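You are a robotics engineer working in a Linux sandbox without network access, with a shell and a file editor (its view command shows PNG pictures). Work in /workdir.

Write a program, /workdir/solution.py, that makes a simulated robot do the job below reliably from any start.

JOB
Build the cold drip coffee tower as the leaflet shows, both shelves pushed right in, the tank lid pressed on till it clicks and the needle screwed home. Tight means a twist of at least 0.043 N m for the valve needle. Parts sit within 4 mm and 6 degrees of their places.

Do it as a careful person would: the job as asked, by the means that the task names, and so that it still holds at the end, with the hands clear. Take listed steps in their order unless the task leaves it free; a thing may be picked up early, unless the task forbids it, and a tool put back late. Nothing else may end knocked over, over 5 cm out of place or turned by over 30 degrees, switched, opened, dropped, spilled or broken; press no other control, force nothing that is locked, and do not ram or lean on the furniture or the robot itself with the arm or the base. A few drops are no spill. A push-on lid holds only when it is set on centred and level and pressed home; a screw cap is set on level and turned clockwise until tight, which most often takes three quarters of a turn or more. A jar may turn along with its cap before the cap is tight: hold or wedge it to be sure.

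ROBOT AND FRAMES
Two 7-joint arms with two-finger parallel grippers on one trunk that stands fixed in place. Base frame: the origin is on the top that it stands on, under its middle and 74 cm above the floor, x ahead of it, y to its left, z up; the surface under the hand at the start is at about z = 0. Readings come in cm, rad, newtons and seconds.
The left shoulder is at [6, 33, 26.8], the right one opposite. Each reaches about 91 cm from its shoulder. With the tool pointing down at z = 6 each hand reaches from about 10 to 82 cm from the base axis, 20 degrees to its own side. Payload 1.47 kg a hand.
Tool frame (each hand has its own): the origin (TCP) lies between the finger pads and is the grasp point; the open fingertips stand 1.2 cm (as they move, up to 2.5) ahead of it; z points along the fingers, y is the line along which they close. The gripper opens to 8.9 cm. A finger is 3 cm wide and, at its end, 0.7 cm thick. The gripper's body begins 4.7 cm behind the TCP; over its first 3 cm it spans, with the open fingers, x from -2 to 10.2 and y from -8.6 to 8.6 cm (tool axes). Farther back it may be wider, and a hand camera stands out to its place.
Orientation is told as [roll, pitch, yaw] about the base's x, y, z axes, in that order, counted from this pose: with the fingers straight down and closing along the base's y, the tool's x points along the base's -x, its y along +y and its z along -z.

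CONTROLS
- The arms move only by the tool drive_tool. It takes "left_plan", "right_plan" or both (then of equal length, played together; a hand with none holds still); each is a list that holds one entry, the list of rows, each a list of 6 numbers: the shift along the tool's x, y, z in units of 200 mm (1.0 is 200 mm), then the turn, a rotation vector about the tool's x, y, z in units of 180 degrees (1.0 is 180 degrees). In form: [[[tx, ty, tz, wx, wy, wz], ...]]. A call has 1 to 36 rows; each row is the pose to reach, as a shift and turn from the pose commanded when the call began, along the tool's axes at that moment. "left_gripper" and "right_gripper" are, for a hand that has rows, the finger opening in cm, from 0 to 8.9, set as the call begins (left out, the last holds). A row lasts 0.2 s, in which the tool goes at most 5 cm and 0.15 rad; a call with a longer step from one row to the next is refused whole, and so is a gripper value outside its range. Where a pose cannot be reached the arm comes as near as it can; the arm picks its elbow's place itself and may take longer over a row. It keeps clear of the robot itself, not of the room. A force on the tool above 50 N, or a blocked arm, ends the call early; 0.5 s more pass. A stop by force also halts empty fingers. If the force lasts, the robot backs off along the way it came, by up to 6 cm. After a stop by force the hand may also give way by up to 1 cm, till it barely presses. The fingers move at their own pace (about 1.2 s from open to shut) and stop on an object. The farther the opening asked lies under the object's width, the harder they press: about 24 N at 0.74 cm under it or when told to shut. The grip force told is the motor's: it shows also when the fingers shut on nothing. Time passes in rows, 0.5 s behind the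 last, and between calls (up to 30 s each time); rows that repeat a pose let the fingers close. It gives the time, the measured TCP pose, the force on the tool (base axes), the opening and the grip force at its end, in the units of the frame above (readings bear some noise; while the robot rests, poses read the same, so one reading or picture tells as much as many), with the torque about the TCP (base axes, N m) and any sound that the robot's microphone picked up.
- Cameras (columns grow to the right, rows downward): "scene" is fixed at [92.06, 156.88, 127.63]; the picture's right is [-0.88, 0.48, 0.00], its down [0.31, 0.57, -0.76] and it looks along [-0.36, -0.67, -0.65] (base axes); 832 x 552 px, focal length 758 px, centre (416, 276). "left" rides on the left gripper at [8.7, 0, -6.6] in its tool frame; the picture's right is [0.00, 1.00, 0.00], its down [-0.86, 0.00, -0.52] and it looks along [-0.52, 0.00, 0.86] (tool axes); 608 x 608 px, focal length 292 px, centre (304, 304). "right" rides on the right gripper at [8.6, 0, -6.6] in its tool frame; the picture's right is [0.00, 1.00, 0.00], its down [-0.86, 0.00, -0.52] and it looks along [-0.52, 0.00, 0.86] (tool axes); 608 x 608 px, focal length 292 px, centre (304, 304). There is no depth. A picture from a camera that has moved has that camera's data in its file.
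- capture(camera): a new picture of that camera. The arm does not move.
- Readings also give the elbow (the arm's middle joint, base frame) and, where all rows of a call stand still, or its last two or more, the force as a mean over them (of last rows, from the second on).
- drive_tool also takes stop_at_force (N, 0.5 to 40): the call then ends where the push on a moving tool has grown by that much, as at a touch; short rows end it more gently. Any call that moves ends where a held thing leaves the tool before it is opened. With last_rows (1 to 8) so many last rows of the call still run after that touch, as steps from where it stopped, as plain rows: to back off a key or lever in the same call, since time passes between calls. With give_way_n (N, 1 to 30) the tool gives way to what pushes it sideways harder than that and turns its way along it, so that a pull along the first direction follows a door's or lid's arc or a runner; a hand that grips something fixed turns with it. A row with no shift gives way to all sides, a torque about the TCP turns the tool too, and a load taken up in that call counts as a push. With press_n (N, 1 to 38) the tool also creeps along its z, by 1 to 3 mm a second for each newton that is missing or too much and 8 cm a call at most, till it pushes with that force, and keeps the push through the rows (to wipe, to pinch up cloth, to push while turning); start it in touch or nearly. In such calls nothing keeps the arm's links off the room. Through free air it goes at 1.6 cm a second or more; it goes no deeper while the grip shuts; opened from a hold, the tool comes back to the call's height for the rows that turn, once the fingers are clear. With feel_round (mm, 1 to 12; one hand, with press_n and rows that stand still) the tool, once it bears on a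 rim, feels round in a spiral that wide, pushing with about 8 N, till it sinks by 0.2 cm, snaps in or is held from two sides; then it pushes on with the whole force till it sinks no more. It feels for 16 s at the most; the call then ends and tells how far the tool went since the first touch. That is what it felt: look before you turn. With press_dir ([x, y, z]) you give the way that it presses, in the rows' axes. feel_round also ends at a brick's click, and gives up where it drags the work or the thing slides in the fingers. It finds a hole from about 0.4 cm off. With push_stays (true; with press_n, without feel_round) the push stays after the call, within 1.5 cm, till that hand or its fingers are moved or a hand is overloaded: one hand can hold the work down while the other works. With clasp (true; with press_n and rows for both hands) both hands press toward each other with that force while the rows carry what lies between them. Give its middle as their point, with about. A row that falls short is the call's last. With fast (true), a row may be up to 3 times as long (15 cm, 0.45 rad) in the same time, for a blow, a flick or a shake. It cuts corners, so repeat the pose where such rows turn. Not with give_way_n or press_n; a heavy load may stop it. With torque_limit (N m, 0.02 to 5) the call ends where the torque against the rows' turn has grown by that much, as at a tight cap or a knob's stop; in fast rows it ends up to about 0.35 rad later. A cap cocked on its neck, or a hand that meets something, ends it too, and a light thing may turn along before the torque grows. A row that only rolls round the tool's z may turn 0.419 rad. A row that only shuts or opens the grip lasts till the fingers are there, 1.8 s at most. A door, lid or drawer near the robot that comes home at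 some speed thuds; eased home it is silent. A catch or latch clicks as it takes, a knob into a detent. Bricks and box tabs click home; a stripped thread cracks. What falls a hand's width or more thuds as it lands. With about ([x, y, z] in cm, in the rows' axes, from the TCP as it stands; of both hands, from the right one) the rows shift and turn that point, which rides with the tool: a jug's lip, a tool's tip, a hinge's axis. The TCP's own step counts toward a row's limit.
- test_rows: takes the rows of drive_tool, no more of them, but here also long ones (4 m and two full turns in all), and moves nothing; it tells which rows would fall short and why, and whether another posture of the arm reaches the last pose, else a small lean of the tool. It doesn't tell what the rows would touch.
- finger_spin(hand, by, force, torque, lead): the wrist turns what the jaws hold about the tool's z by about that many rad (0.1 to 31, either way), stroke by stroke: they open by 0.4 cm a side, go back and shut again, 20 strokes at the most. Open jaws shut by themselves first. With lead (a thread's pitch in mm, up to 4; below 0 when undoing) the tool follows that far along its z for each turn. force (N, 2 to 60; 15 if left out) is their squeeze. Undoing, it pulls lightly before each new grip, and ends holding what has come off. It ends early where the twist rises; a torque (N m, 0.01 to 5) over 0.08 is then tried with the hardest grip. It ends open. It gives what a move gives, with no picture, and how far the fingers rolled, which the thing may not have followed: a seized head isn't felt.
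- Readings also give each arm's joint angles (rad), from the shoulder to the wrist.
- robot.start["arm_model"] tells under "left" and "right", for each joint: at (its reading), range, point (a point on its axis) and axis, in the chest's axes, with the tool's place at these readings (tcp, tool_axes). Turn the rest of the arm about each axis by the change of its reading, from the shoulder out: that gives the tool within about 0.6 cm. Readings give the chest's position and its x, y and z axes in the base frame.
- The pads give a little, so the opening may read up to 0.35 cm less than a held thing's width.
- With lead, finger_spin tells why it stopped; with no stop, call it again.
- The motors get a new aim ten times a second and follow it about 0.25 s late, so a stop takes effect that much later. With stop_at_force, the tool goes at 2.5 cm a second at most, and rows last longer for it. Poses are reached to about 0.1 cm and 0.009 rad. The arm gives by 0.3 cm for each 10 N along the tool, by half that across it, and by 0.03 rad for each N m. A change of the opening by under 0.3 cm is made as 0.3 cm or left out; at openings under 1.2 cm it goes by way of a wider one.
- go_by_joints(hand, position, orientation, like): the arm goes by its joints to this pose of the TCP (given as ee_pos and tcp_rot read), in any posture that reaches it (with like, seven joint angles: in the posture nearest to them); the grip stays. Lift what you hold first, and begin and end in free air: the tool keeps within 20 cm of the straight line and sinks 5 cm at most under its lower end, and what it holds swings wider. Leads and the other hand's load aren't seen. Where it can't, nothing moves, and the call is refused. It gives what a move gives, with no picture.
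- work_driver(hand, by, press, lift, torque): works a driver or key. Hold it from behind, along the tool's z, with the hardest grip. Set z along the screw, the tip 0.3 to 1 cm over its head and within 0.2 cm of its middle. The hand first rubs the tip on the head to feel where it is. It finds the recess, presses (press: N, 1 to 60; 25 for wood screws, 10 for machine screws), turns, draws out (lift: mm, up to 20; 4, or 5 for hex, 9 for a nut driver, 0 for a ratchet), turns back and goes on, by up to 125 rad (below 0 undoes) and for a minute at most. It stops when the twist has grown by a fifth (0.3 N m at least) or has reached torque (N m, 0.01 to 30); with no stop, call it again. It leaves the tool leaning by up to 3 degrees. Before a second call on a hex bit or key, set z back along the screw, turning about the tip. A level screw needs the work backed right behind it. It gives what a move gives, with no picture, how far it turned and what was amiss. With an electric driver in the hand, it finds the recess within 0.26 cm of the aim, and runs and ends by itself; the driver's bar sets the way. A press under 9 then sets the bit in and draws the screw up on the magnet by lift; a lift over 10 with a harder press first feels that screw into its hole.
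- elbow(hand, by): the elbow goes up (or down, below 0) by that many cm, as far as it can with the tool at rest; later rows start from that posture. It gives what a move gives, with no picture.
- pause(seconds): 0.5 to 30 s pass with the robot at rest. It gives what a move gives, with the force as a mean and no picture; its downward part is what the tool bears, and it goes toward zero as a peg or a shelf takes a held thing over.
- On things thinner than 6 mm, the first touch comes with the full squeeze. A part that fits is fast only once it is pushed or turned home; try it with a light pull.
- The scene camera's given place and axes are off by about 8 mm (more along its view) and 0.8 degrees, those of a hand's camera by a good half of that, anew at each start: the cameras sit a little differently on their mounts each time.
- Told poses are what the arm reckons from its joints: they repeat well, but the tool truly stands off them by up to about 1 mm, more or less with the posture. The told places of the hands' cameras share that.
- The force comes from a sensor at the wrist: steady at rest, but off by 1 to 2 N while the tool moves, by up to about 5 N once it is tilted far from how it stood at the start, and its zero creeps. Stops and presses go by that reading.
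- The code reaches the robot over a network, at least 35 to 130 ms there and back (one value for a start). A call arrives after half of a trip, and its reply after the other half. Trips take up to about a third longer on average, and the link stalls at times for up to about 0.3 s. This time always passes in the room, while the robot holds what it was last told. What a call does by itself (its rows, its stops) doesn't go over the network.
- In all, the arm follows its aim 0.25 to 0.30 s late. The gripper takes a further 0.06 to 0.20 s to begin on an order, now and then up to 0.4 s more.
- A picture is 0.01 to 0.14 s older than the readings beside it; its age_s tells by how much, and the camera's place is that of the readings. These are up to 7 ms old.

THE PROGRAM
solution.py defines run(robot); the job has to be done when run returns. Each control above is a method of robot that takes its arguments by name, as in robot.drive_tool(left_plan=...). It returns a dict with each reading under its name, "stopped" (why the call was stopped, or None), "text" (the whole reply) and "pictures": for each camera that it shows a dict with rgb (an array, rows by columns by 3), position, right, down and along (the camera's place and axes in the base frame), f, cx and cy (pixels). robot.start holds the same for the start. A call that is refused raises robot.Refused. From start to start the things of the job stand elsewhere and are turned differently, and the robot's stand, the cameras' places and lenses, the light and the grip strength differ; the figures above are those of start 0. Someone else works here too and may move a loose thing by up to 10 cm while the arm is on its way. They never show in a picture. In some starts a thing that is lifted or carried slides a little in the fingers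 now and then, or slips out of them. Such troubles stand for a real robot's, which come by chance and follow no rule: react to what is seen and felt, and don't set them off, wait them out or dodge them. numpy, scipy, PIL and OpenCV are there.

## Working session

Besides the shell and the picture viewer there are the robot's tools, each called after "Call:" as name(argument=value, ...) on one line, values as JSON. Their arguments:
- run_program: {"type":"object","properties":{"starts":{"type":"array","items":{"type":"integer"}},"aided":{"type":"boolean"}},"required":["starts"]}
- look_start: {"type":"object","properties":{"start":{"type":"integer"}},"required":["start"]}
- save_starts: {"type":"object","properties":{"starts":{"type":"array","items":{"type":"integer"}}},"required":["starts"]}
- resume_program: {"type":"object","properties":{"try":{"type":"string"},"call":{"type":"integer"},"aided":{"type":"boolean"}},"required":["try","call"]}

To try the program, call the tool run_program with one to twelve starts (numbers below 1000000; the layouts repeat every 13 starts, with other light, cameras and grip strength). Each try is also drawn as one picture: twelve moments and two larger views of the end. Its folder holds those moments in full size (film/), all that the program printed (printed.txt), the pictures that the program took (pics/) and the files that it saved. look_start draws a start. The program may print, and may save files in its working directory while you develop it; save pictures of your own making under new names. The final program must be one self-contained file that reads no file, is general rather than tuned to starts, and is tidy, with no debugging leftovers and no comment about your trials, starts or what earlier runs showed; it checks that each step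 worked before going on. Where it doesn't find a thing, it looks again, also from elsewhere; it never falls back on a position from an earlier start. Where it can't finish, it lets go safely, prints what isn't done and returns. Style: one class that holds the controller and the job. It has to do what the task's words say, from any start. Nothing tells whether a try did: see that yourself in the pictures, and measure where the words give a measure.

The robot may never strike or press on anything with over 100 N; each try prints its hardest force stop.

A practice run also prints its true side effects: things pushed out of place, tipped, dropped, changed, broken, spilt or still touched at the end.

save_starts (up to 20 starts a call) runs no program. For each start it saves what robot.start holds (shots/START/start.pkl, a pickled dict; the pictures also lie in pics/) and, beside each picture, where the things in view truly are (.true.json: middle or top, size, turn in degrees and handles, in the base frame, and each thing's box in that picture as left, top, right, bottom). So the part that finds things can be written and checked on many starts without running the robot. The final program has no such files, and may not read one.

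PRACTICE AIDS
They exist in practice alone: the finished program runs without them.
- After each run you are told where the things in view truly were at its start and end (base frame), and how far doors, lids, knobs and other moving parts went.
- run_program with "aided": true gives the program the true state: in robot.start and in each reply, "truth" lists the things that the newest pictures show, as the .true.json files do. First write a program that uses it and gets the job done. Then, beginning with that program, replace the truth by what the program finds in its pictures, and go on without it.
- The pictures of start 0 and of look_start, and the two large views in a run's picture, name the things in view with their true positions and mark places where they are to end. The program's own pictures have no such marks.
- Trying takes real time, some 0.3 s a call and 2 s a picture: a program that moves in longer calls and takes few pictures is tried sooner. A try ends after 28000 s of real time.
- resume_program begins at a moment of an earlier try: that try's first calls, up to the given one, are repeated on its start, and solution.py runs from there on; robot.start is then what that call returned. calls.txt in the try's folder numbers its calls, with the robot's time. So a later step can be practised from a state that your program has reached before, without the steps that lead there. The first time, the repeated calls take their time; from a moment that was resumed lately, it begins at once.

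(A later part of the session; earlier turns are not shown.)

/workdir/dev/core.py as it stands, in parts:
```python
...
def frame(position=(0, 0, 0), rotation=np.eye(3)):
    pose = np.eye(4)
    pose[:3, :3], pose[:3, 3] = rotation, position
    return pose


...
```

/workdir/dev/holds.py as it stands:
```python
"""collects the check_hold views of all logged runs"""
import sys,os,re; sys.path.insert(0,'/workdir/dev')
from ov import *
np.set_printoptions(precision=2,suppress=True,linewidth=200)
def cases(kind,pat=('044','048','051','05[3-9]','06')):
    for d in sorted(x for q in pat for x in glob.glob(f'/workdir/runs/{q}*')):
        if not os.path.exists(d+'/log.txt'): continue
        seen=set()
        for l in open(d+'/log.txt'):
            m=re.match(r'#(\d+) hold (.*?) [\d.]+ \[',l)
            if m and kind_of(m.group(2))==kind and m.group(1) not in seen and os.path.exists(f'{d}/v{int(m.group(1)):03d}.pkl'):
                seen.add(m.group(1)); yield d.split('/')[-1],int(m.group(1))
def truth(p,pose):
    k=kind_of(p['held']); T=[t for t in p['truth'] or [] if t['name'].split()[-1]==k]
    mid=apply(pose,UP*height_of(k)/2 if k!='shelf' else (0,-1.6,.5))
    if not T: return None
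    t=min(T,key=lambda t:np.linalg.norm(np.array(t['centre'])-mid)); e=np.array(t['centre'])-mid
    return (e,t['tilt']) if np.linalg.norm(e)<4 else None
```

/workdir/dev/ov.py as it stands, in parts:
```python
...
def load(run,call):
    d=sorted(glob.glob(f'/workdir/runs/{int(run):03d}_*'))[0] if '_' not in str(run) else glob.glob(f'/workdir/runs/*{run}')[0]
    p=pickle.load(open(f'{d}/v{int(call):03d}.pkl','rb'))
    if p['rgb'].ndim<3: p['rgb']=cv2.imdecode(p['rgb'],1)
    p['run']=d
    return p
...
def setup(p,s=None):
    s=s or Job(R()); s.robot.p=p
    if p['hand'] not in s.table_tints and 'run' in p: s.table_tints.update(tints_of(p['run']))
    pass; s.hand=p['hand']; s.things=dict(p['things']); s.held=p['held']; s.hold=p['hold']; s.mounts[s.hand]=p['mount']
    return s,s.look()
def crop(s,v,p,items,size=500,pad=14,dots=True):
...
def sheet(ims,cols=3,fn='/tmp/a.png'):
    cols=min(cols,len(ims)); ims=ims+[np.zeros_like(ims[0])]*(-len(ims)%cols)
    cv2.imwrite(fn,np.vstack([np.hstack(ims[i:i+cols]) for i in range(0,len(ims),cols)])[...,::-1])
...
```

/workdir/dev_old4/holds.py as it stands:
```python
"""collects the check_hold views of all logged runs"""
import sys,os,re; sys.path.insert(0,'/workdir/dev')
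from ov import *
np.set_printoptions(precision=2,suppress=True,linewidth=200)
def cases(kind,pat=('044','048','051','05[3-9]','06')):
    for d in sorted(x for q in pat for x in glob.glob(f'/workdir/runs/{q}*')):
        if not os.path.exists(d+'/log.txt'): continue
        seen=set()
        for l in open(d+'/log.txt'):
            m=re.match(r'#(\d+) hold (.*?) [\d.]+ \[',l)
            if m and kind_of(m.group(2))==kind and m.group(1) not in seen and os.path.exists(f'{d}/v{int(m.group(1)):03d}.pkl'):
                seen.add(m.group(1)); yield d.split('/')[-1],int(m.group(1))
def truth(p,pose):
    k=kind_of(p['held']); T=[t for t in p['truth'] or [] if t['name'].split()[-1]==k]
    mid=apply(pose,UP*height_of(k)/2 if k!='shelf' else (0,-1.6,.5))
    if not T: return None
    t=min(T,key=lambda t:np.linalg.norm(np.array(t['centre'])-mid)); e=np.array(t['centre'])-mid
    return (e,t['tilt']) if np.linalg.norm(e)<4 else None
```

Call:
run_program(starts=[68,70,74,80,81,82,83,84,85,86,87,88], aided=true)

```text
start 68: the program ran to its end; ended at 1200 s after 653 calls; force stops 0; side effects: none; picture: runs/053_start68/film.png
truly, at the start (base frame, cm): slate base middle [24.1, 24.6, 1.3], turned 40.0 degrees; slotted upright middle [19.3, -3.9, 12.8], turned 69.0 degrees; slotted shelf middle [48.3, 13.9, 0.5], turned 8.0 degrees; slotted upright middle [21.3, 1.2, 12.8], turned 69.0 degrees; slotted shelf middle [35.2, -16.5, 0.5], turned 163.0 degrees; coffee carafe middle [30.4, 43.7, 3.6], turned -33.0 degrees; funnel ring middle [46.8, 40.3, 0.9], turned 170.0 degrees; rubber collar middle [40.2, 56.0, 0.9], turned -9.0 degrees; brew glass middle [53.5, 51.8, 3.1], turned -137.0 degrees; coffee basket middle [25.1, 54.2, 2.0],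 turned -32.0 degrees; shower plate middle [42.5, 23.9, 1.2], turned 1.0 degrees; drip nozzle middle [40.3, 64.4, 1.2], turned -174.0 degrees; water tank middle [27.5, 65.5, 3.6], turned -89.0 degrees; tank lid middle [54.9, 64.6, 0.8], turned -177.0 degrees; valve needle middle [20.4, 41.7, 0.8], turned 144.0 degrees; parts block middle [21.3, 1.2, 2.3], turned 69.0 degrees
truly, at the end (base frame, cm): slate base middle [38.9, 29.0, 1.3], turned 40.0 degrees; slotted upright middle [34.8, 25.6, 13.2], turned 40.0 degrees; slotted shelf middle [39.9, 27.8, 11.1], turned 40.0 degrees; slotted upright middle [42.8, 32.3, 13.2], turned 40.0 degrees; slotted shelf middle [39.9, 27.8, 22.7], turned 40.0 degrees; coffee carafe middle [39.0, 28.9, 4.4], turned -84.0 degrees; funnel ring middle [39.0, 28.8, 8.2], turned 179.0 degrees; rubber collar middle [38.9, 29.1, 11.7], turned -89.0 degrees; brew glass middle [38.9, 29.1, 14.0], turned -158.0 degrees; coffee basket middle [38.9, 29.2, 16.1], turned -142.0 degrees; shower plate middle [38.9, 29.2, 18.7], turned -21.0 degrees; drip nozzle middle [38.8, 29.1, 23.2], turned 45.0 degrees; water tank middle [38.7, 29.0, 26.8], turned 49.0 degrees; tank lid middle [38.7, 29.0, 30.6], turned -70.0 degrees; valve needle middle [38.7, 29.0, 28.7], turned -12.0 degrees; leaflet middle [3.9, 64.3, 13.3], turned 83.0 degrees
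#651 The tower is built.
#653 DONE cpu 161

start 70: the program did not end by itself; ended at 190 s after 118 calls; force stops 0; side effects: tower upright1 is still touched; picture: runs/053_start70/film.png
truly, at the start (base frame, cm): slate base middle [37.0, 19.4, 1.3], turned 48.0 degrees; slotted upright middle [8.2, 7.1, 12.8], turned 15.0 degrees; slotted shelf middle [42.5, 0.4, 0.5], turned 120.0 degrees; slotted upright middle [13.5, 8.5, 12.8], turned 15.0 degrees; slotted shelf middle [25.7, -11.2, 0.5], turned -133.0 degrees; coffee carafe middle [51.1, 35.5, 3.6], turned 137.0 degrees; funnel ring middle [48.4, 12.4, 0.9], turned -51.0 degrees; rubber collar middle [22.4, 27.2, 0.9], turned 14.0 degrees; brew glass middle [60.2, 14.7, 3.1], turned 30.0 degrees; coffee basket middle [61.1, 27.8, 2.0], turned -34.0 degrees; shower plate middle [71.8, 24.5, 1.2], turned -67.0 degrees; drip nozzle middle [52.2, 24.6, 1.2], turned -46.0 degrees; water tank middle [55.7, 49.6, 3.6], turned -139.0 degrees; tank lid middle [73.6, 36.6, 0.8], turned 77.0 degrees; valve needle middle [16.6, -5.2, 0.8], turned 116.0 degrees; leaflet middle [43.2, 63.6, 13.3], turned 43.0 degrees
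truly, at the end (base frame, cm): slate base middle [37.0, 19.4, 1.3], turned 48.0 degrees; slotted upright middle [8.2, 7.1, 12.8], turned 15.0 degrees; slotted shelf middle [42.5, 0.4, 0.5], turned 120.0 degrees; slotted upright middle [13.4, 8.6, 18.8], turned 16.0 degrees; slotted shelf middle [25.7, -11.2, 0.5], turned -133.0 degrees; coffee carafe middle [37.0, 19.5, 4.4], turned 96.0 degrees; funnel ring middle [37.0, 19.5, 8.2], turned -34.0 degrees; rubber collar middle [22.4, 27.2, 0.9], turned 14.0 degrees; brew glass middle [60.2, 14.7, 3.1], turned 30.0 degrees; coffee basket middle [61.1, 27.8, 2.0], turned -34.0 degrees; shower plate middle [71.8, 24.5, 1.2], turned -67.0 degrees; drip nozzle middle [52.2, 24.6, 1.2], turned -46.0 degrees; water tank middle [55.7, 49.6, 3.6], turned -139.0 degrees; tank lid middle [73.6, 36.6, 0.8], turned 77.0 degrees; valve needle middle [16.6, -5.2, 0.8], turned 116.0 degrees; parts block middle [13.5, 8.5, 2.3], turned 15.0 degrees

start 74: the program ran to its end; ended at 1083 s after 608 calls; force stops 0; side effects: none; picture: runs/053_start74/film.png
truly, at the start (base frame, cm): slate base middle [35.4, 31.7, 1.3], turned 86.0 degrees; slotted upright middle [29.9, 0.1, 12.8], turned 68.0 degrees; slotted shelf middle [51.7, 27.2, 0.5], turned -102.0 degrees; slotted upright middle [31.9, 5.2, 12.8], turned 68.0 degrees; slotted shelf middle [47.6, -2.1, 0.5], turned 94.0 degrees; coffee carafe middle [28.1, 63.1, 3.6], turned -144.0 degrees; funnel ring middle [18.0, 34.9, 0.9], turned 54.0 degrees; rubber collar middle [40.9, 51.3, 0.9], turned 116.0 degrees; brew glass middle [32.5, 51.4, 3.1], turned 6.0 degrees; coffee basket middle [16.7, 23.9, 2.0], turned 84.0 degrees; shower plate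 middle [51.3, 62.4, 1.2], turned 172.0 degrees; drip nozzle middle [50.2, 50.8, 1.2], turned -138.0 degrees; water tank middle [26.4, 75.0, 3.6], turned 30.0 degrees; tank lid middle [52.7, 74.3, 0.8], turned -134.0 degrees; valve needle middle [11.1, 11.0, 0.8], turned -65.0 degrees; parts block middle [31.9, 5.2, 2.3], turned 68.0 degrees
truly, at the end (base frame, cm): slate base middle [35.4, 31.7, 1.3], turned 86.0 degrees; slotted upright middle [35.0, 26.6, 13.2], turned 86.0 degrees; slotted shelf middle [37.0, 31.7, 11.1], turned 85.0 degrees; slotted upright middle [35.8, 36.9, 13.2], turned 85.0 degrees; slotted shelf middle [37.0, 31.7, 22.7], turned 85.0 degrees; coffee carafe middle [35.4, 31.8, 4.4], turned 151.0 degrees; funnel ring middle [35.4, 31.9, 8.2], turned 140.0 degrees; rubber collar middle [35.4, 31.9, 11.7], turned -159.0 degrees; brew glass middle [35.4, 31.9, 14.0], turned -59.0 degrees; coffee basket middle [35.5, 31.9, 16.1], turned 169.0 degrees; shower plate middle [35.5, 31.9, 18.7], turned -72.0 degrees; drip nozzle middle [35.4, 31.8, 23.2], turned -82.0 degrees; water tank middle [35.4, 31.7, 26.8], turned 98.0 degrees; tank lid middle [35.4, 31.7, 30.6], turned -8.0 degrees; valve needle middle [35.4, 31.7, 28.7], turned 138.0 degrees; leaflet middle [4.8, 66.0, 13.3], turned 93.0 degrees
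#606 The tower is built.
#608 DONE cpu 127

start 80: the program ran to its end; ended at 1077 s after 595 calls; force stops 0; side effects: none; picture: runs/053_start80/film.png
truly, at the start (base frame, cm): slate base middle [30.6, 20.1, 1.3], turned 2.0 degrees; slotted upright middle [29.4, -2.9, 12.8], turned 110.0 degrees; slotted shelf middle [49.6, 17.3, 0.5], turned 8.0 degrees; slotted upright middle [27.6, 2.3, 12.8], turned 110.0 degrees; slotted shelf middle [51.4, -6.6, 0.5], turned 118.0 degrees; coffee carafe middle [39.0, 75.4, 3.6], turned 79.0 degrees; funnel ring middle [39.4, 47.5, 0.9], turned 169.0 degrees; rubber collar middle [51.3, 42.2, 0.9], turned 56.0 degrees; brew glass middle [47.1, 30.3, 3.1], turned 164.0 degrees; coffee basket middle [26.7, 33.0, 2.0], turned -71.0 degrees; shower plate middle [41.1, 39.5, 1.2], turned -30.0 degrees; drip nozzle middle [55.6, 30.1, 1.2], turned -18.0 degrees; water tank middle [30.2, 58.6, 3.6], turned 75.0 degrees; tank lid middle [52.7, 65.9, 0.8], turned -63.0 degrees; valve needle middle [36.5, 30.6, 0.8], turned 2.0 degrees; parts block middle [27.6, 2.3, 2.3], turned 110.0 degrees
truly, at the end (base frame, cm): slate base middle [30.6, 20.1, 1.3], turned 2.0 degrees; slotted upright middle [25.4, 20.0, 13.2], turned 2.0 degrees; slotted shelf middle [30.7, 18.6, 11.1], turned 2.0 degrees; slotted upright middle [35.8, 20.3, 13.2], turned 2.0 degrees; slotted shelf middle [30.7, 18.5, 22.7], turned 2.0 degrees; coffee carafe middle [30.7, 20.1, 4.4], turned -9.0 degrees; rubber collar middle [30.7, 20.2, 11.7], turned -93.0 degrees; brew glass middle [30.6, 20.2, 14.0], turned 106.0 degrees; coffee basket middle [30.7, 20.2, 16.1], turned -100.0 degrees; drip nozzle middle [30.6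, 20.1, 23.2], turned -168.0 degrees; water tank middle [30.6, 20.2, 26.8], turned 100.0 degrees; tank lid middle [30.6, 20.2, 30.6], turned -42.0 degrees; valve needle middle [30.6, 20.2, 28.7], turned 93.0 degrees; leaflet middle [11.0, 64.6, 13.3], turned 84.0 degrees
#592 The tower is built.
#595 DONE cpu 125

start 81: the program ran to its end; ended at 1268 s after 685 calls; force stops 0; side effects: none; picture: runs/053_start81/film.png
truly, at the start (base frame, cm): slate base middle [24.1, 24.6, 1.3], turned 40.0 degrees; slotted upright middle [19.3, -3.9, 12.8], turned 69.0 degrees; slotted shelf middle [48.3, 13.9, 0.5], turned 8.0 degrees; slotted upright middle [21.3, 1.2, 12.8], turned 69.0 degrees; slotted shelf middle [35.2, -16.5, 0.5], turned 163.0 degrees; coffee carafe middle [30.4, 43.7, 3.6], turned -33.0 degrees; funnel ring middle [46.8, 40.3, 0.9], turned 170.0 degrees; rubber collar middle [40.2, 56.0, 0.9], turned -9.0 degrees; brew glass middle [53.5, 51.8, 3.1], turned -137.0 degrees; coffee basket middle [25.1, 54.3, 2.0], turned -32.0 degrees; shower plate middle [42.5, 23.9, 1.2], turned 1.0 degrees; drip nozzle middle [40.3, 64.4, 1.2], turned -174.0 degrees; water tank middle [27.5, 65.5, 3.6], turned -89.0 degrees; tank lid middle [54.9, 64.6, 0.8], turned -177.0 degrees; valve needle middle [20.4, 41.7, 0.8], turned 144.0 degrees; parts block middle [21.3, 1.2, 2.3], turned 69.0 degrees
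truly, at the end (base frame, cm): slate base middle [38.8, 29.0, 1.3], turned 40.0 degrees; slotted upright middle [34.8, 25.6, 13.2], turned 40.0 degrees; slotted shelf middle [39.9, 27.8, 22.7], turned 40.0 degrees; slotted upright middle [42.8, 32.4, 13.2], turned 40.0 degrees; slotted shelf middle [39.8, 27.8, 11.1], turned 40.0 degrees; coffee carafe middle [38.8, 29.0, 4.4], turned 97.0 degrees; funnel ring middle [38.8, 29.0, 8.2], turned -150.0 degrees; rubber collar middle [38.7, 29.0, 11.7], turned -89.0 degrees; brew glass middle [38.7, 29.0, 14.0], turned 172.0 degrees; coffee basket middle [38.8, 29.0, 16.1], turned -112.0 degrees; shower plate middle [38.7, 29.0, 18.7], turned 40.0 degrees; drip nozzle middle [38.8, 29.0, 23.2], turned 45.0 degrees; water tank middle [38.8, 29.1, 26.8], turned -56.0 degrees; tank lid middle [38.8, 29.1, 30.6], turned -115.0 degrees; valve needle middle [38.8, 29.1, 28.7], turned -118.0 degrees; leaflet middle [3.8, 64.3, 13.3], turned 83.0 degrees
#683 The tower is built.
#685 DONE cpu 230

start 82: the program ran to its end; ended at 1007 s after 568 calls; force stops 0; side effects: none; picture: runs/053_start82/film.png
truly, at the start (base frame, cm): slate base middle [36.2, 22.2, 1.3], turned -105.0 degrees; slotted upright middle [20.9, -0.3, 12.8], turned 29.0 degrees; slotted shelf middle [46.8, -0.9, 0.5], turned 128.0 degrees; slotted upright middle [25.7, 2.4, 12.8], turned 29.0 degrees; slotted shelf middle [11.7, -18.4, 0.5], turned -84.0 degrees; coffee carafe middle [65.1, 24.2, 3.6], turned 122.0 degrees; funnel ring middle [60.4, 30.9, 0.9], turned 132.0 degrees; rubber collar middle [60.0, 16.5, 0.9], turned 101.0 degrees; brew glass middle [48.7, 37.1, 3.1], turned -32.0 degrees; coffee basket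 middle [51.5, 28.0, 2.0], turned 41.0 degrees; shower plate middle [55.1, 6.1, 1.2], turned -46.0 degrees; drip nozzle middle [72.7, 40.1, 1.2], turned -119.0 degrees; water tank middle [57.4, 42.7, 3.6], turned 177.0 degrees; tank lid middle [75.8, 29.8, 0.8], turned 19.0 degrees; valve needle middle [32.8, -11.1, 0.8], turned -137.0 degrees; leaflet middle [38.9, 64.6, 13.3], turned 34.0 degrees
truly, at the end (base frame, cm): slate base middle [36.2, 22.2, 1.3], turned -105.0 degrees; slotted upright middle [34.8, 17.2, 13.2], turned 75.0 degrees; slotted shelf middle [37.7, 21.8, 11.1], turned 75.0 degrees; slotted upright middle [37.5, 27.2, 13.2], turned 75.0 degrees; slotted shelf middle [37.7, 21.8, 22.7], turned 75.0 degrees; coffee carafe middle [36.2, 22.3, 4.4], turned 107.0 degrees; funnel ring middle [36.3, 22.3, 8.2], turned 114.0 degrees; rubber collar middle [36.1, 22.3, 11.7], turned -2.0 degrees; brew glass middle [36.1, 22.4, 14.0], turned 133.0 degrees; coffee basket middle [36.2, 22.4, 16.1], turned 177.0 degrees; shower plate middle [36.2, 22.5, 18.7], turned -31.0 degrees; drip nozzle middle [36.1, 22.2, 23.2], turned 164.0 degrees; water tank middle [36.1, 22.2, 26.8], turned -29.0 degrees; tank lid middle [36.1, 22.2, 30.6], turned -160.0 degrees; valve needle middle [36.1, 22.2, 28.7], turned 172.0 degrees; leaflet middle [38.9, 64.6, 13.3], turned 34.0 degrees
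#301 upper shelf: it needs another grip
#566 The tower is built.
#568 DONE cpu 108

start 83: the program ran to its end; ended at 1076 s after 599 calls; force stops 0; side effects: none; picture: runs/053_start83/film.png
truly, at the start (base frame, cm): slate base middle [37.0, 19.4, 1.3], turned 48.0 degrees; slotted upright middle [8.2, 7.1, 12.8], turned 15.0 degrees; slotted shelf middle [42.5, 0.4, 0.5], turned 120.0 degrees; slotted upright middle [13.5, 8.5, 12.8], turned 15.0 degrees; slotted shelf middle [25.7, -11.2, 0.5], turned -133.0 degrees; coffee carafe middle [51.1, 35.5, 3.6], turned 137.0 degrees; funnel ring middle [48.4, 12.4, 0.9], turned -51.0 degrees; rubber collar middle [22.4, 27.2, 0.9], turned 14.0 degrees; brew glass middle [60.2, 14.7, 3.1], turned 30.0 degrees; coffee basket middle [61.1, 27.8, 2.0], turned -34.0 degrees; shower plate middle [71.8, 24.5, 1.2], turned -67.0 degrees; drip nozzle middle [52.2, 24.6, 1.2], turned -46.0 degrees; water tank middle [55.7, 49.6, 3.6], turned -139.0 degrees; tank lid middle [73.6, 36.6, 0.8], turned 77.0 degrees; valve needle middle [16.6, -5.2, 0.8], turned 116.0 degrees; leaflet middle [43.2, 63.6, 13.3], turned 43.0 degrees
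truly, at the end (base frame, cm): slate base middle [37.0, 19.4, 1.3], turned 48.0 degrees; slotted upright middle [33.5, 15.6, 13.2], turned 48.0 degrees; slotted shelf middle [38.1, 18.4, 11.1], turned 48.0 degrees; slotted upright middle [40.4, 23.3, 13.2], turned 48.0 degrees; slotted shelf middle [38.2, 18.4, 22.7], turned 47.0 degrees; coffee carafe middle [36.9, 19.5, 4.4], turned 95.0 degrees; funnel ring middle [37.0, 19.4, 8.2], turned -36.0 degrees; rubber collar middle [36.9, 19.5, 11.7], turned 29.0 degrees; brew glass middle [36.9, 19.5, 14.0], turned -12.0 degrees; coffee basket middle [36.8, 19.4, 16.1], turned -46.0 degrees; shower plate middle [36.8, 19.4, 18.7], turned -49.0 degrees; drip nozzle middle [37.0, 19.6, 23.2], turned -179.0 degrees; water tank middle [37.0, 19.6, 26.8], turned 179.0 degrees; tank lid middle [37.0, 19.6, 30.6], turned 92.0 degrees; valve needle middle [37.0, 19.6, 28.7], turned 131.0 degrees; leaflet middle [43.2, 63.6, 13.3], turned 43.0 degrees
#597 The tower is built.
#599 DONE cpu 127

start 84: the program did not end by itself; ended at 232 s after 133 calls; force stops 0; side effects: tower upright1 is still touched; picture: runs/053_start84/film.png
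truly, at the start (base frame, cm): slate base middle [22.2, -23.7, 1.3], turned -84.0 degrees; slotted upright middle [28.3, 10.7, 12.8], turned -61.0 degrees; slotted shelf middle [4.4, -18.2, 0.5], turned -86.0 degrees; slotted upright middle [31.0, 5.9, 12.8], turned -61.0 degrees; slotted shelf middle [11.3, 19.2, 0.5], turned -149.0 degrees; coffee carafe middle [4.1, -58.2, 3.6], turned 19.0 degrees; funnel ring middle [38.8, -24.6, 0.9], turned 72.0 degrees; rubber collar middle [18.8, -39.2, 0.9], turned 96.0 degrees; brew glass middle [33.8, -58.9, 3.1], turned 10.0 degrees; coffee basket middle [37.0, -44.0, 2.0], turned 46.0 degrees; shower plate middle [0.0, -46.4, 1.2], turned -73.0 degrees; drip nozzle middle [16.5, -48.1, 1.2], turned 74.0 degrees; water tank middle [21.5, -63.1, 3.6], turned 31.0 degrees; tank lid middle [18.7, -73.5, 0.8], turned 151.0 degrees; valve needle middle [16.1, 4.0, 0.8], turned -83.0 degrees; parts block middle [31.0, 5.9, 2.3], turned -61.0 degrees
truly, at the end (base frame, cm): slate base middle [28.2, -14.7, 1.3], turned -84.0 degrees; slotted upright middle [28.3, 10.7, 12.8], turned -61.0 degrees; slotted shelf middle [4.4, -18.2, 0.5], turned -86.0 degrees; slotted upright middle [31.0, 5.8, 18.8], turned -61.0 degrees; slotted shelf middle [11.3, 19.2, 0.5], turned -149.0 degrees; coffee carafe middle [28.1, -14.7, 4.4], turned -155.0 degrees; funnel ring middle [28.2, -14.7, 8.2], turned 107.0 degrees; rubber collar middle [18.8, -39.2, 0.9], turned 96.0 degrees; brew glass middle [33.8, -58.9, 3.1], turned 10.0 degrees; coffee basket middle [37.0, -44.0, 2.0], turned 46.0 degrees; shower plate middle [0.0, -46.4, 1.2], turned -73.0 degrees; drip nozzle middle [16.5, -48.1, 1.2], turned 74.0 degrees; water tank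 middle [21.5, -63.1, 3.6], turned 31.0 degrees; tank lid middle [18.7, -73.5, 0.8], turned 151.0 degrees; valve needle middle [16.1, 4.0, 0.8], turned -83.0 degrees; parts block middle [31.0, 5.8, 2.3], turned -61.0 degrees

start 85: the program ran to its end; ended at 1059 s after 602 calls; force stops 0; side effects: none; picture: runs/053_start85/film.png
truly, at the start (base frame, cm): slate base middle [40.4, 22.4, 1.3], turned 47.0 degrees; slotted upright middle [7.8, 8.4, 12.8], turned 48.0 degrees; slotted shelf middle [43.2, 1.7, 0.5], turned -44.0 degrees; slotted upright middle [11.5, 12.5, 12.8], turned 48.0 degrees; slotted shelf middle [20.4, -10.5, 0.5], turned 111.0 degrees; coffee carafe middle [41.6, 40.8, 3.6], turned 85.0 degrees; funnel ring middle [55.9, 4.9, 0.9], turned -69.0 degrees; rubber collar middle [54.3, 29.7, 0.9], turned 6.0 degrees; brew glass middle [53.9, 15.5, 3.1], turned -81.0 degrees; coffee basket middle [63.1, 12.9, 2.0], turned -34.0 degrees; shower plate middle [64.9, 22.2, 1.2], turned -143.0 degrees; drip nozzle middle [49.3, 52.3, 1.2], turned -149.0 degrees; water tank middle [57.0, 49.2, 3.6], turned 45.0 degrees; tank lid middle [58.1, 39.0, 0.8], turned -38.0 degrees; valve needle middle [30.5, 34.5, 0.8], turned -70.0 degrees; leaflet middle [28.6, 59.7, 13.3], turned 42.0 degrees
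truly, at the end (base frame, cm): slate base middle [40.4, 22.4, 1.3], turned 47.0 degrees; slotted upright middle [36.9, 18.6, 13.2], turned 47.0 degrees; slotted shelf middle [41.6, 21.3, 22.7], turned 47.0 degrees; slotted upright middle [43.9, 26.2, 13.2], turned 47.0 degrees; slotted shelf middle [41.5, 21.3, 11.1], turned 47.0 degrees; coffee carafe middle [40.4, 22.4, 4.4], turned 42.0 degrees; funnel ring middle [40.4, 22.4, 8.2], turned -51.0 degrees; rubber collar middle [40.3, 22.4, 11.7], turned 21.0 degrees; brew glass middle [40.3, 22.4, 14.0], turned -124.0 degrees; coffee basket middle [40.3, 22.3, 16.1], turned -47.0 degrees; shower plate middle [40.2, 22.3, 18.7], turned 25.0 degrees; drip nozzle middle [40.3, 22.4, 23.2], turned 80.0 degrees; water tank middle [40.4, 22.5, 26.8], turned 110.0 degrees; tank lid middle [40.4, 22.5, 30.7], turned 56.0 degrees; valve needle middle [40.4, 22.5, 28.8], turned -126.0 degrees; leaflet middle [28.6, 59.7, 13.3], turned 42.0 degrees
#85 LOST ring [55.93 4.93 2.99 y-0.0 t0.1]
#86 CALL drive_tool it slipped out of the fingers
#86 ring: it slipped out of the fingers
#176 LOST lower shelf [18.85 -11.01 8.07 y111.2 t0.1]
#177 CALL drive_tool it slipped out of the fingers
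#177 lower shelf: it slipped out of the fingers
#599 The tower is built.
#602 DONE cpu 146

start 86: the program ran to its end; ended at 773 s after 433 calls; force stops 0; side effects: none; picture: runs/053_start86/film.png
truly, at the start (base frame, cm): slate base middle [38.4, 19.3, 1.3], turned 42.0 degrees; slotted upright middle [8.7, 7.5, 12.8], turned 10.0 degrees; slotted shelf middle [44.6, -0.9, 0.5], turned -136.0 degrees; slotted upright middle [14.1, 8.4, 12.8], turned 10.0 degrees; slotted shelf middle [28.1, -10.1, 0.5], turned 118.0 degrees; coffee carafe middle [75.9, 27.0, 3.6], turned 174.0 degrees; funnel ring middle [53.3, 15.1, 0.9], turned 168.0 degrees; rubber collar middle [45.6, 47.3, 0.9], turned 12.0 degrees; brew glass middle [62.7, 17.8, 3.1], turned -140.0 degrees; coffee basket middle [63.3, 38.8, 2.0], turned 169.0 degrees; shower plate middle [72.7, 47.2, 1.2], turned 43.0 degrees; drip nozzle middle [63.3, 54.8, 1.2], turned -154.0 degrees; water tank middle [52.7, 36.8, 3.6], turned -149.0 degrees; tank lid middle [82.2, 39.4, 0.8], turned 154.0 degrees; valve needle middle [36.8, 35.4, 0.8], turned -25.0 degrees; leaflet middle [33.8, 58.3, 13.3], turned 44.0 degrees
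truly, at the end (base frame, cm): slate base middle [38.4, 19.3, 1.3], turned 42.0 degrees; slotted upright middle [34.5, 15.8, 13.2], turned 42.0 degrees; slotted shelf middle [39.4, 18.1, 22.7], turned 42.0 degrees; slotted upright middle [42.2, 22.8, 13.2], turned 42.0 degrees; slotted shelf middle [39.5, 18.1, 11.1], turned 42.0 degrees; coffee carafe middle [38.4, 19.2, 4.4], turned 157.0 degrees; funnel ring middle [38.3, 19.3, 8.2], turned -180.0 degrees; rubber collar middle [38.3, 19.2, 11.7], turned -126.0 degrees; brew glass middle [38.3, 19.2, 14.0], turned -128.0 degrees; coffee basket middle [38.4, 19.1, 16.1], turned 151.0 degrees; shower plate middle [38.3, 19.1, 18.7], turned 25.0 degrees; drip nozzle middle [39.2, 20.4, 24.3], turned 70.0 degrees; water tank middle [52.7, 36.8, 3.6], turned -149.0 degrees; tank lid middle [82.2, 39.4, 0.8], turned 154.0 degrees; valve needle middle [38.8, 34.6, 0.8], turned 27.0 degrees; leaflet middle [33.8, 58.3, 13.3], turned 44.0 degrees
#322 LOST nozzle [38.34 19.38 28.57 y-137.4 t0.1]
#323 CALL drive_tool it slipped out of the fingers
#323 nozzle: it slipped out of the fingers
#410 nozzle: there is no room for the hand
#416 nozzle: there is no room for the hand
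#417 nozzle: there is no room for the hand
#418 nozzle: there is no room for the hand
#421 nozzle: there is no room for the hand
#422 nozzle: there is no room for the hand
#423 nozzle: there is no room for the hand
#426 nozzle: there is no room for the hand
#427 nozzle: there is no room for the hand
#428 nozzle: there is no room for the hand
#431 nozzle: there is no room for the hand
#432 nozzle: there is no room for the hand
#432 Not finished: the nozzle is not in its place. Parts not in place: nozzle, tank, lid, needle.
#433 DONE cpu 151

start 87: the program ran to its end; ended at 1251 s after 706 calls; force stops 0; side effects: none; picture: runs/053_start87/film.png
truly, at the start (base frame, cm): slate base middle [35.4, 31.7, 1.3], turned 86.0 degrees; slotted upright middle [29.9, 0.1, 12.8], turned 68.0 degrees; slotted shelf middle [51.7, 27.2, 0.5], turned -102.0 degrees; slotted upright middle [31.9, 5.2, 12.8], turned 68.0 degrees; slotted shelf middle [47.6, -2.1, 0.5], turned 94.0 degrees; coffee carafe middle [28.1, 63.1, 3.6], turned -144.0 degrees; funnel ring middle [18.0, 34.9, 0.9], turned 54.0 degrees; rubber collar middle [40.9, 51.3, 0.9], turned 116.0 degrees; brew glass middle [32.5, 51.4, 3.1], turned 6.0 degrees; coffee basket middle [16.7, 23.9, 2.0], turned 84.0 degrees; shower plate middle [51.3, 62.4, 1.2], turned 172.0 degrees; drip nozzle middle [50.2, 50.8, 1.2], turned -138.0 degrees; water tank middle [26.4, 75.0, 3.6], turned 30.0 degrees; tank lid middle [52.7, 74.3, 0.8], turned -134.0 degrees; valve needle middle [11.1, 11.0, 0.8], turned -65.0 degrees; leaflet middle [4.8, 66.0, 13.3], turned 93.0 degrees
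truly, at the end (base frame, cm): slate base middle [35.4, 31.7, 1.3], turned 86.0 degrees; slotted upright middle [35.0, 26.6, 13.2], turned 86.0 degrees; slotted shelf middle [37.0, 31.7, 11.1], turned 86.0 degrees; slotted upright middle [35.8, 37.0, 13.2], turned 86.0 degrees; slotted shelf middle [37.0, 31.7, 22.7], turned 85.0 degrees; coffee carafe middle [35.4, 31.8, 4.4], turned 151.0 degrees; funnel ring middle [35.4, 31.8, 8.2], turned 140.0 degrees; rubber collar middle [35.4, 31.8, 11.7], turned -159.0 degrees; brew glass middle [35.4, 31.9, 14.0], turned -59.0 degrees; coffee basket middle [35.4, 31.8, 16.1], turned 170.0 degrees; shower plate middle [35.4, 31.9, 18.7], turned -72.0 degrees; drip nozzle middle [35.4, 31.8, 23.2], turned -52.0 degrees; water tank middle [35.3, 31.8, 26.8], turned 100.0 degrees; tank lid middle [35.3, 31.8, 30.6], turned 123.0 degrees; valve needle middle [35.3, 31.8, 28.7], turned 53.0 degrees; leaflet middle [4.8, 66.0, 13.3], turned 93.0 degrees
#108 !! drive_tool left hand out of reach, approached as far as the arm can: row 1 (row 1: the arm would meet the robot's body; short by 0.5 cm and 0.0 rad)
#108 ring: the tool fell short of its pose 
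#430 LOST tank [26.37 74.96 9.05 y-0.0 t0.1]
#431 CALL drive_tool it slipped out of the fingers
#431 tank: it slipped out of the fingers
#704 The tower is built.
#706 DONE cpu 184

start 88: the program ran to its end; ended at 1043 s after 600 calls; force stops 0; side effects: none; picture: runs/053_start88/film.png
truly, at the start (base frame, cm): slate base middle [30.2, 25.6, 1.3], turned 163.0 degrees; slotted upright middle [20.9, -2.8, 12.8], turned 71.0 degrees; slotted shelf middle [54.2, 7.5, 0.5], turned 108.0 degrees; slotted upright middle [22.7, 2.4, 12.8], turned 71.0 degrees; slotted shelf middle [39.8, -11.2, 0.5], turned -159.0 degrees; coffee carafe middle [36.0, 41.5, 3.6], turned 146.0 degrees; funnel ring middle [40.8, 6.1, 0.9], turned 56.0 degrees; rubber collar middle [56.2, 24.7, 0.9], turned -144.0 degrees; brew glass middle [25.3, 56.2, 3.1], turned 130.0 degrees; coffee basket middle [49.8, 39.8, 2.0], turned -130.0 degrees; shower plate middle [27.0, 66.9, 1.2], turned 50.0 degrees; drip nozzle middle [41.1, 52.1, 1.2], turned 157.0 degrees; water tank middle [36.3, 64.3, 3.6], turned 109.0 degrees; tank lid middle [53.2, 55.4, 0.8], turned 116.0 degrees; valve needle middle [44.1, 24.5, 0.8], turned -35.0 degrees; parts block middle [22.7, 2.4, 2.3], turned 71.0 degrees
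truly, at the end (base frame, cm): slate base middle [31.8, 21.3, 1.3], turned 163.0 degrees; slotted upright middle [26.8, 22.8, 13.2], turned -17.0 degrees; slotted shelf middle [31.3, 19.9, 11.1], turned -17.0 degrees; slotted upright middle [36.7, 19.9, 13.2], turned -17.0 degrees; slotted shelf middle [31.3, 19.8, 22.7], turned -17.0 degrees; coffee carafe middle [31.8, 21.3, 4.4], turned 98.0 degrees; funnel ring middle [31.8, 21.4, 8.2], turned 69.0 degrees; rubber collar middle [31.7, 21.5, 11.7], turned 51.0 degrees; brew glass middle [31.7, 21.4, 14.0], turned 23.0 degrees; coffee basket middle [31.7, 21.4, 16.1], turned 153.0 degrees; shower plate middle [31.7, 21.4, 18.7], turned -87.0 degrees; drip nozzle middle [31.8, 21.4, 23.2], turned -11.0 degrees; water tank middle [31.9, 21.4, 26.8], turned -139.0 degrees; tank lid middle [31.9, 21.4, 30.7], turned -104.0 degrees; valve needle middle [31.9, 21.4, 28.8], turned -178.0 degrees; leaflet middle [2.0, 62.1, 13.3], turned 87.0 degrees
#597 The tower is built.
#600 DONE cpu 113
```

```bash
cd /workdir/runs; for s in 70 84; do cat 053_start$s/printed.txt | tail; tail -4 053_start$s/log.txt; tail -4 053_start$s/calls.txt; ls -la --time-style=full-iso 053_start$s | sort -k7 | tail -5; done; free -g; dmesg 2>/dev/null | tail -5; cat /sys/fs/cgroup/memory.max /sys/fs/cgroup/memory.events /sys/fs/cgroup/memory.peak 2>/dev/null
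```

```text
#107    TRUE ring [37.0, 19.5] z[7.3, 9.0] y-34.0 t0
#107 SAVED first upright 173.80
#113 refit first upright 0.83 [-0.01  0.17  0.  ] [13.41 8.62 0.60 y15.4 t0.0]
#116 grip first upright 1.2 27.4 [-0.01  0.    0.01]
115 185.6 s drive_tool
116 186.9 s drive_tool
117 188.9 s drive_tool
118 189.8 s drive_tool
drwxr-xr-x   2 agent agent    4096 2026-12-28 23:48:41.094594098 +0000 pics
-rw-r--r--   1 agent agent  578245 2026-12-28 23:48:41.189472930 +0000 v113.pkl
-rw-r--r--   1 agent agent    3040 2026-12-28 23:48:46.535068978 +0000 log.txt
drwxr-xr-x   2 agent agent    4096 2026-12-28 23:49:24.371067279 +0000 film
drwxr-xr-x   4 agent agent    4096 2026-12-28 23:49:24.927067254 +0000 .
#123    TRUE ring [28.2, -14.7] z[7.3, 9.0] y107.0 t0
#123 SAVED first upright 216.90
#128 refit first upright 0.77 [ 0.01 -0.04  0.  ] [31.05 5.90 0.60 y-61.2 t0.0]
#131 grip first upright 1.2 28.4 [ 0.02 -0.02 -0.05]
130 227.7 s drive_tool
131 229.3 s drive_tool
132 231.3 s drive_tool
133 232.4 s drive_tool
drwxr-xr-x   2 agent agent    4096 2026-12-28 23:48:43.371069120 +0000 pics
-rw-r--r--   1 agent agent  434117 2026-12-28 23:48:43.431319092 +0000 v128.pkl
-rw-r--r--   1 agent agent    3287 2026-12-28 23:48:48.347068897 +0000 log.txt
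drwxr-xr-x   2 agent agent    4096 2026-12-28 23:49:25.223067241 +0000 film
drwxr-xr-x   4 agent agent    4096 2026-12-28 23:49:25.691067220 +0000 .
               total        used        free      shared  buff/cache   available
Mem:               3           0           3           0           0           3
Swap:              0           0           0
```

```bash
cd /workdir/runs; awk -F'[# ]' '$2>=310' 053_start86/log.txt | cut -c1-200 | head -50; echo; awk -F'[# ]' '$2>=95 && $2<=125' 053_start87/log.txt | cut -c1-200
```

```text
#312 refit nozzle 0.68 [0.01 0.   0.  ] [63.31 54.81 0.00 y0.0 t0.0]
#312 flipped 0.38
#315 refit nozzle 0.52 [0.05 0.   0.  ] [63.36 54.81 0.00 y0.0 t0.0]
#315 flipped 0.21
#316 grip nozzle 5.08 27.8 [-0.07 -0.    0.01]
#322    TRUE nozzle [42.8, 23.4] z[27.8, 30.1] y68.0 t0
#322 hold nozzle 0.32 [-0.3   0.01 -0.  ] [-0.01  0.    0.  ]
#322 hold nozzle 0.38 [ 0.27 -0.    0.13] [ 0.04 -0.68  0.  ]
#322    belief [42.94 23.57 28.49 y-137.4 t0.2]
#322 refit upper shelf 0.84 [-0.01  0.06  0.  ] [38.32 19.36 22.15 y42.2 t0.0]
#322 LOST nozzle [38.34 19.38 28.57 y-137.4 t0.1]
#323 CALL drive_tool it slipped out of the fingers
#323    from [ 0.28 -0.34 -0.02  2.12 -0.01  1.36 -2.14] to 0
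#323 nozzle: it slipped out of the fingers
#327 berth nozzle 0.00 [np.float64(0.0)]
#327 recognise nozzle 0:0.26 90:0.22 180:0.13
#327 recognise nozzle 0:0.26 90:0.21 180:0.12
#330 berth nozzle 0.39 [np.float64(0.0)]
#330 recognise nozzle 0:0.19 90:0.25 180:0.17
#334 recognise nozzle 0:0.05 90:0.09 180:0.04
#337 recognise nozzle 0:0.08 90:0.00 180:0.02
#339 recognise nozzle 0:0.14 90:0.28 180:0.20
#344 recognise nozzle 0:0.02 90:0.03 180:0.03
#346 recognise nozzle 0:0.13 90:0.24 180:0.07
#346 recognise nozzle 0:0.13 90:0.24 180:0.12
#349 recognise nozzle 0:0.14 90:0.37 180:0.11
#355 recognise nozzle 0:0.04 90:0.46 180:0.04
#355 hunted nozzle [36.74 37.99 2.59 y-124.4 t90.0]
#355    TRUE nozzle [39.2, 20.4] z[23.2, 25.5] y70.0 t0
#358 refit nozzle 0.19 [ 0.02 -0.03  0.  ] [36.76 37.96 2.59 y-124.0 t90.0]
#361 recognise nozzle 0:0.04 90:0.48 180:0.05
#367 recognise nozzle 0:0.04 90:0.30 180:0.03
#373 recognise nozzle 0:0.10 90:0.49 180:0.13
#379 recognise nozzle 0:0.04 90:0.45 180:0.03
#379 hunted nozzle [36.63 38.11 2.59 y-119.4 t90.0]
#379    TRUE nozzle [39.2, 20.4] z[23.2, 25.5] y70.0 t0
#383 refit nozzle 0.30 [-0.08 -0.06  0.  ] [36.55 38.05 2.59 y-117.7 t90.0]
#386 grip nozzle 1.51 27.8 [ 0.01 -0.03  0.02]
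#386 missed nozzle [ 0.01 -0.03  0.02] 1.51
#391 recognise nozzle 0:0.16 90:0.30 180:0.17
#397 recognise nozzle 0:0.06 90:0.32 180:0.03
#403 recognise nozzle 0:0.14 90:0.44 180:0.15
#409 recognise nozzle 0:0.05 90:0.44 180:0.03
#409 hunted nozzle [38.48 37.14 2.59 y-117.3 t90.0]
#409    TRUE nozzle [39.2, 20.4] z[23.2, 25.5] y70.0 t0
#410 nozzle: there is no room for the hand
#416 nozzle: there is no room for the hand
#417 nozzle: there is no room for the hand
#418 nozzle: there is no room for the hand
#421 nozzle: there is no room for the hand

#107 refit ring 0.76 [-0.03  0.04  0.  ] [18.01 34.93 0.00 y0.0 t0.0]
#108 !! drive_tool left hand out of reach, approached as far as the arm can: row 1 (row 1: the arm would meet the robot's body; short by 0.5 cm and 0.0 rad)
#108 ring: the tool fell short of its pose 
```

```bash
cd /workdir/dev; python3 - <<'E'
import sys; sys.path.insert(0,'/workdir/dev')
from holds import *
ims=[]
for c in (322,327,330,349,355,358):
    p=load('053_start86',c); s,v=setup(p)
    if c==322: it=[('nozzle',v['tool']@s.hold)]
    elif c<340: it=[('nozzle',frame((39.2,20.4,23.2))),('upper shelf',s.things['upper shelf'])]
    else: it=[('nozzle',load('053_start86',358)['things']['nozzle'])]
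    ims.append(crop(s,v,p,it,pad=50))
sheet(ims)
E
```

```text
(no output)
```

View /tmp/a.png

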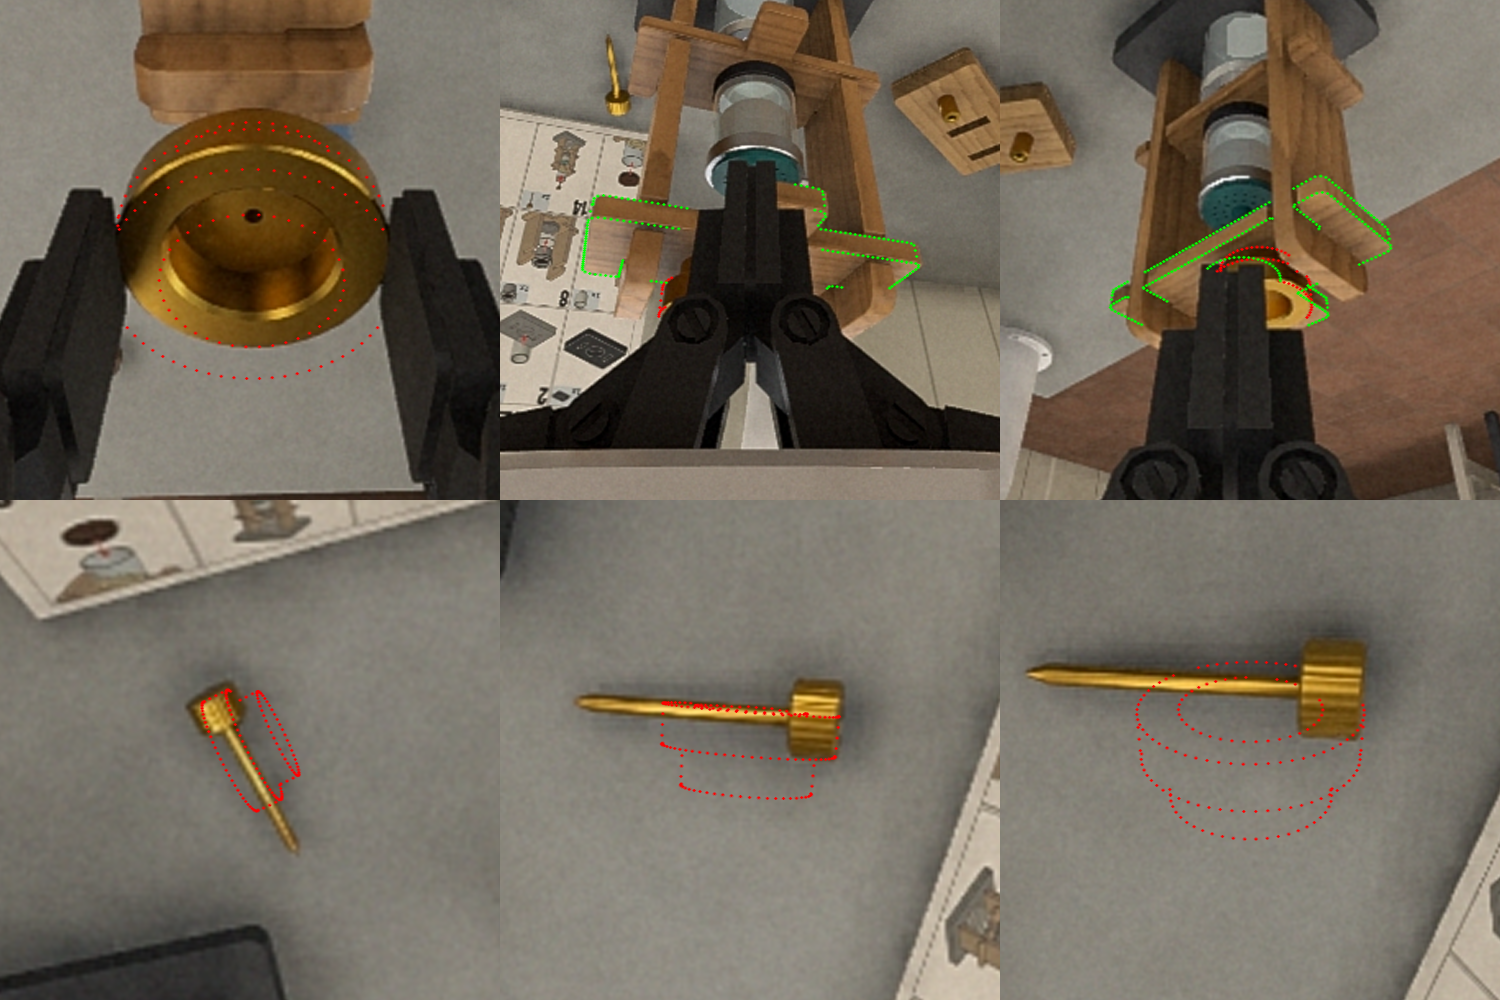

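```bash
cd /workdir/runs; for d in 0[2-5]*; do if [ -f $d/log.txt ] && ! grep -q "INJECT\|RESULT\|SLIPS" $d/log.txt; then grep -H -B2 "slipped out" $d/log.txt | grep -v "CALL\|from\|slipped\|^--" | cut -c1-150; fi; done | head -40; grep -l "slipped" 046*/printed.txt; grep -h "LOST" 050*/log.txt | head -0
```

```text
041_start16/log.txt-#289 refit upper shelf 0.85 [-0.06  0.02  0.  ] [34.65 -17.97 0.00 y163.1 t0.0]
041_start16/log.txt-#290 grip upper shelf 2.79 27.9 [-0.    0.06 -0.02]
044_start30/log.txt-#207 refit glass 0.75 [0.01 0.04 0.  ] [48.67 37.06 0.00 y0.0 t0.0]
044_start30/log.txt-#208 grip glass 4.92 23.7 [ 0.02  0.02 -0.06]
053_start85/log.txt-#84 grip ring 5.71 27.8 [-0.01  0.01  0.04]
053_start85/log.txt-#85 LOST ring [55.93 4.93 2.99 y-0.0 t0.1]
053_start85/log.txt-#175 grip lower shelf 2.79 28.2 [-0.08  0.04  0.02]
053_start85/log.txt-#176 LOST lower shelf [18.85 -11.01 8.07 y111.2 t0.1]
053_start86/log.txt-#322 refit upper shelf 0.84 [-0.01  0.06  0.  ] [38.32 19.36 22.15 y42.2 t0.0]
053_start86/log.txt-#322 LOST nozzle [38.34 19.38 28.57 y-137.4 t0.1]
053_start87/log.txt-#429 grip tank 5.76 23.8 [-0.08 -0.04 -0.04]
053_start87/log.txt-#430 LOST tank [26.37 74.96 9.05 y-0.0 t0.1]
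```

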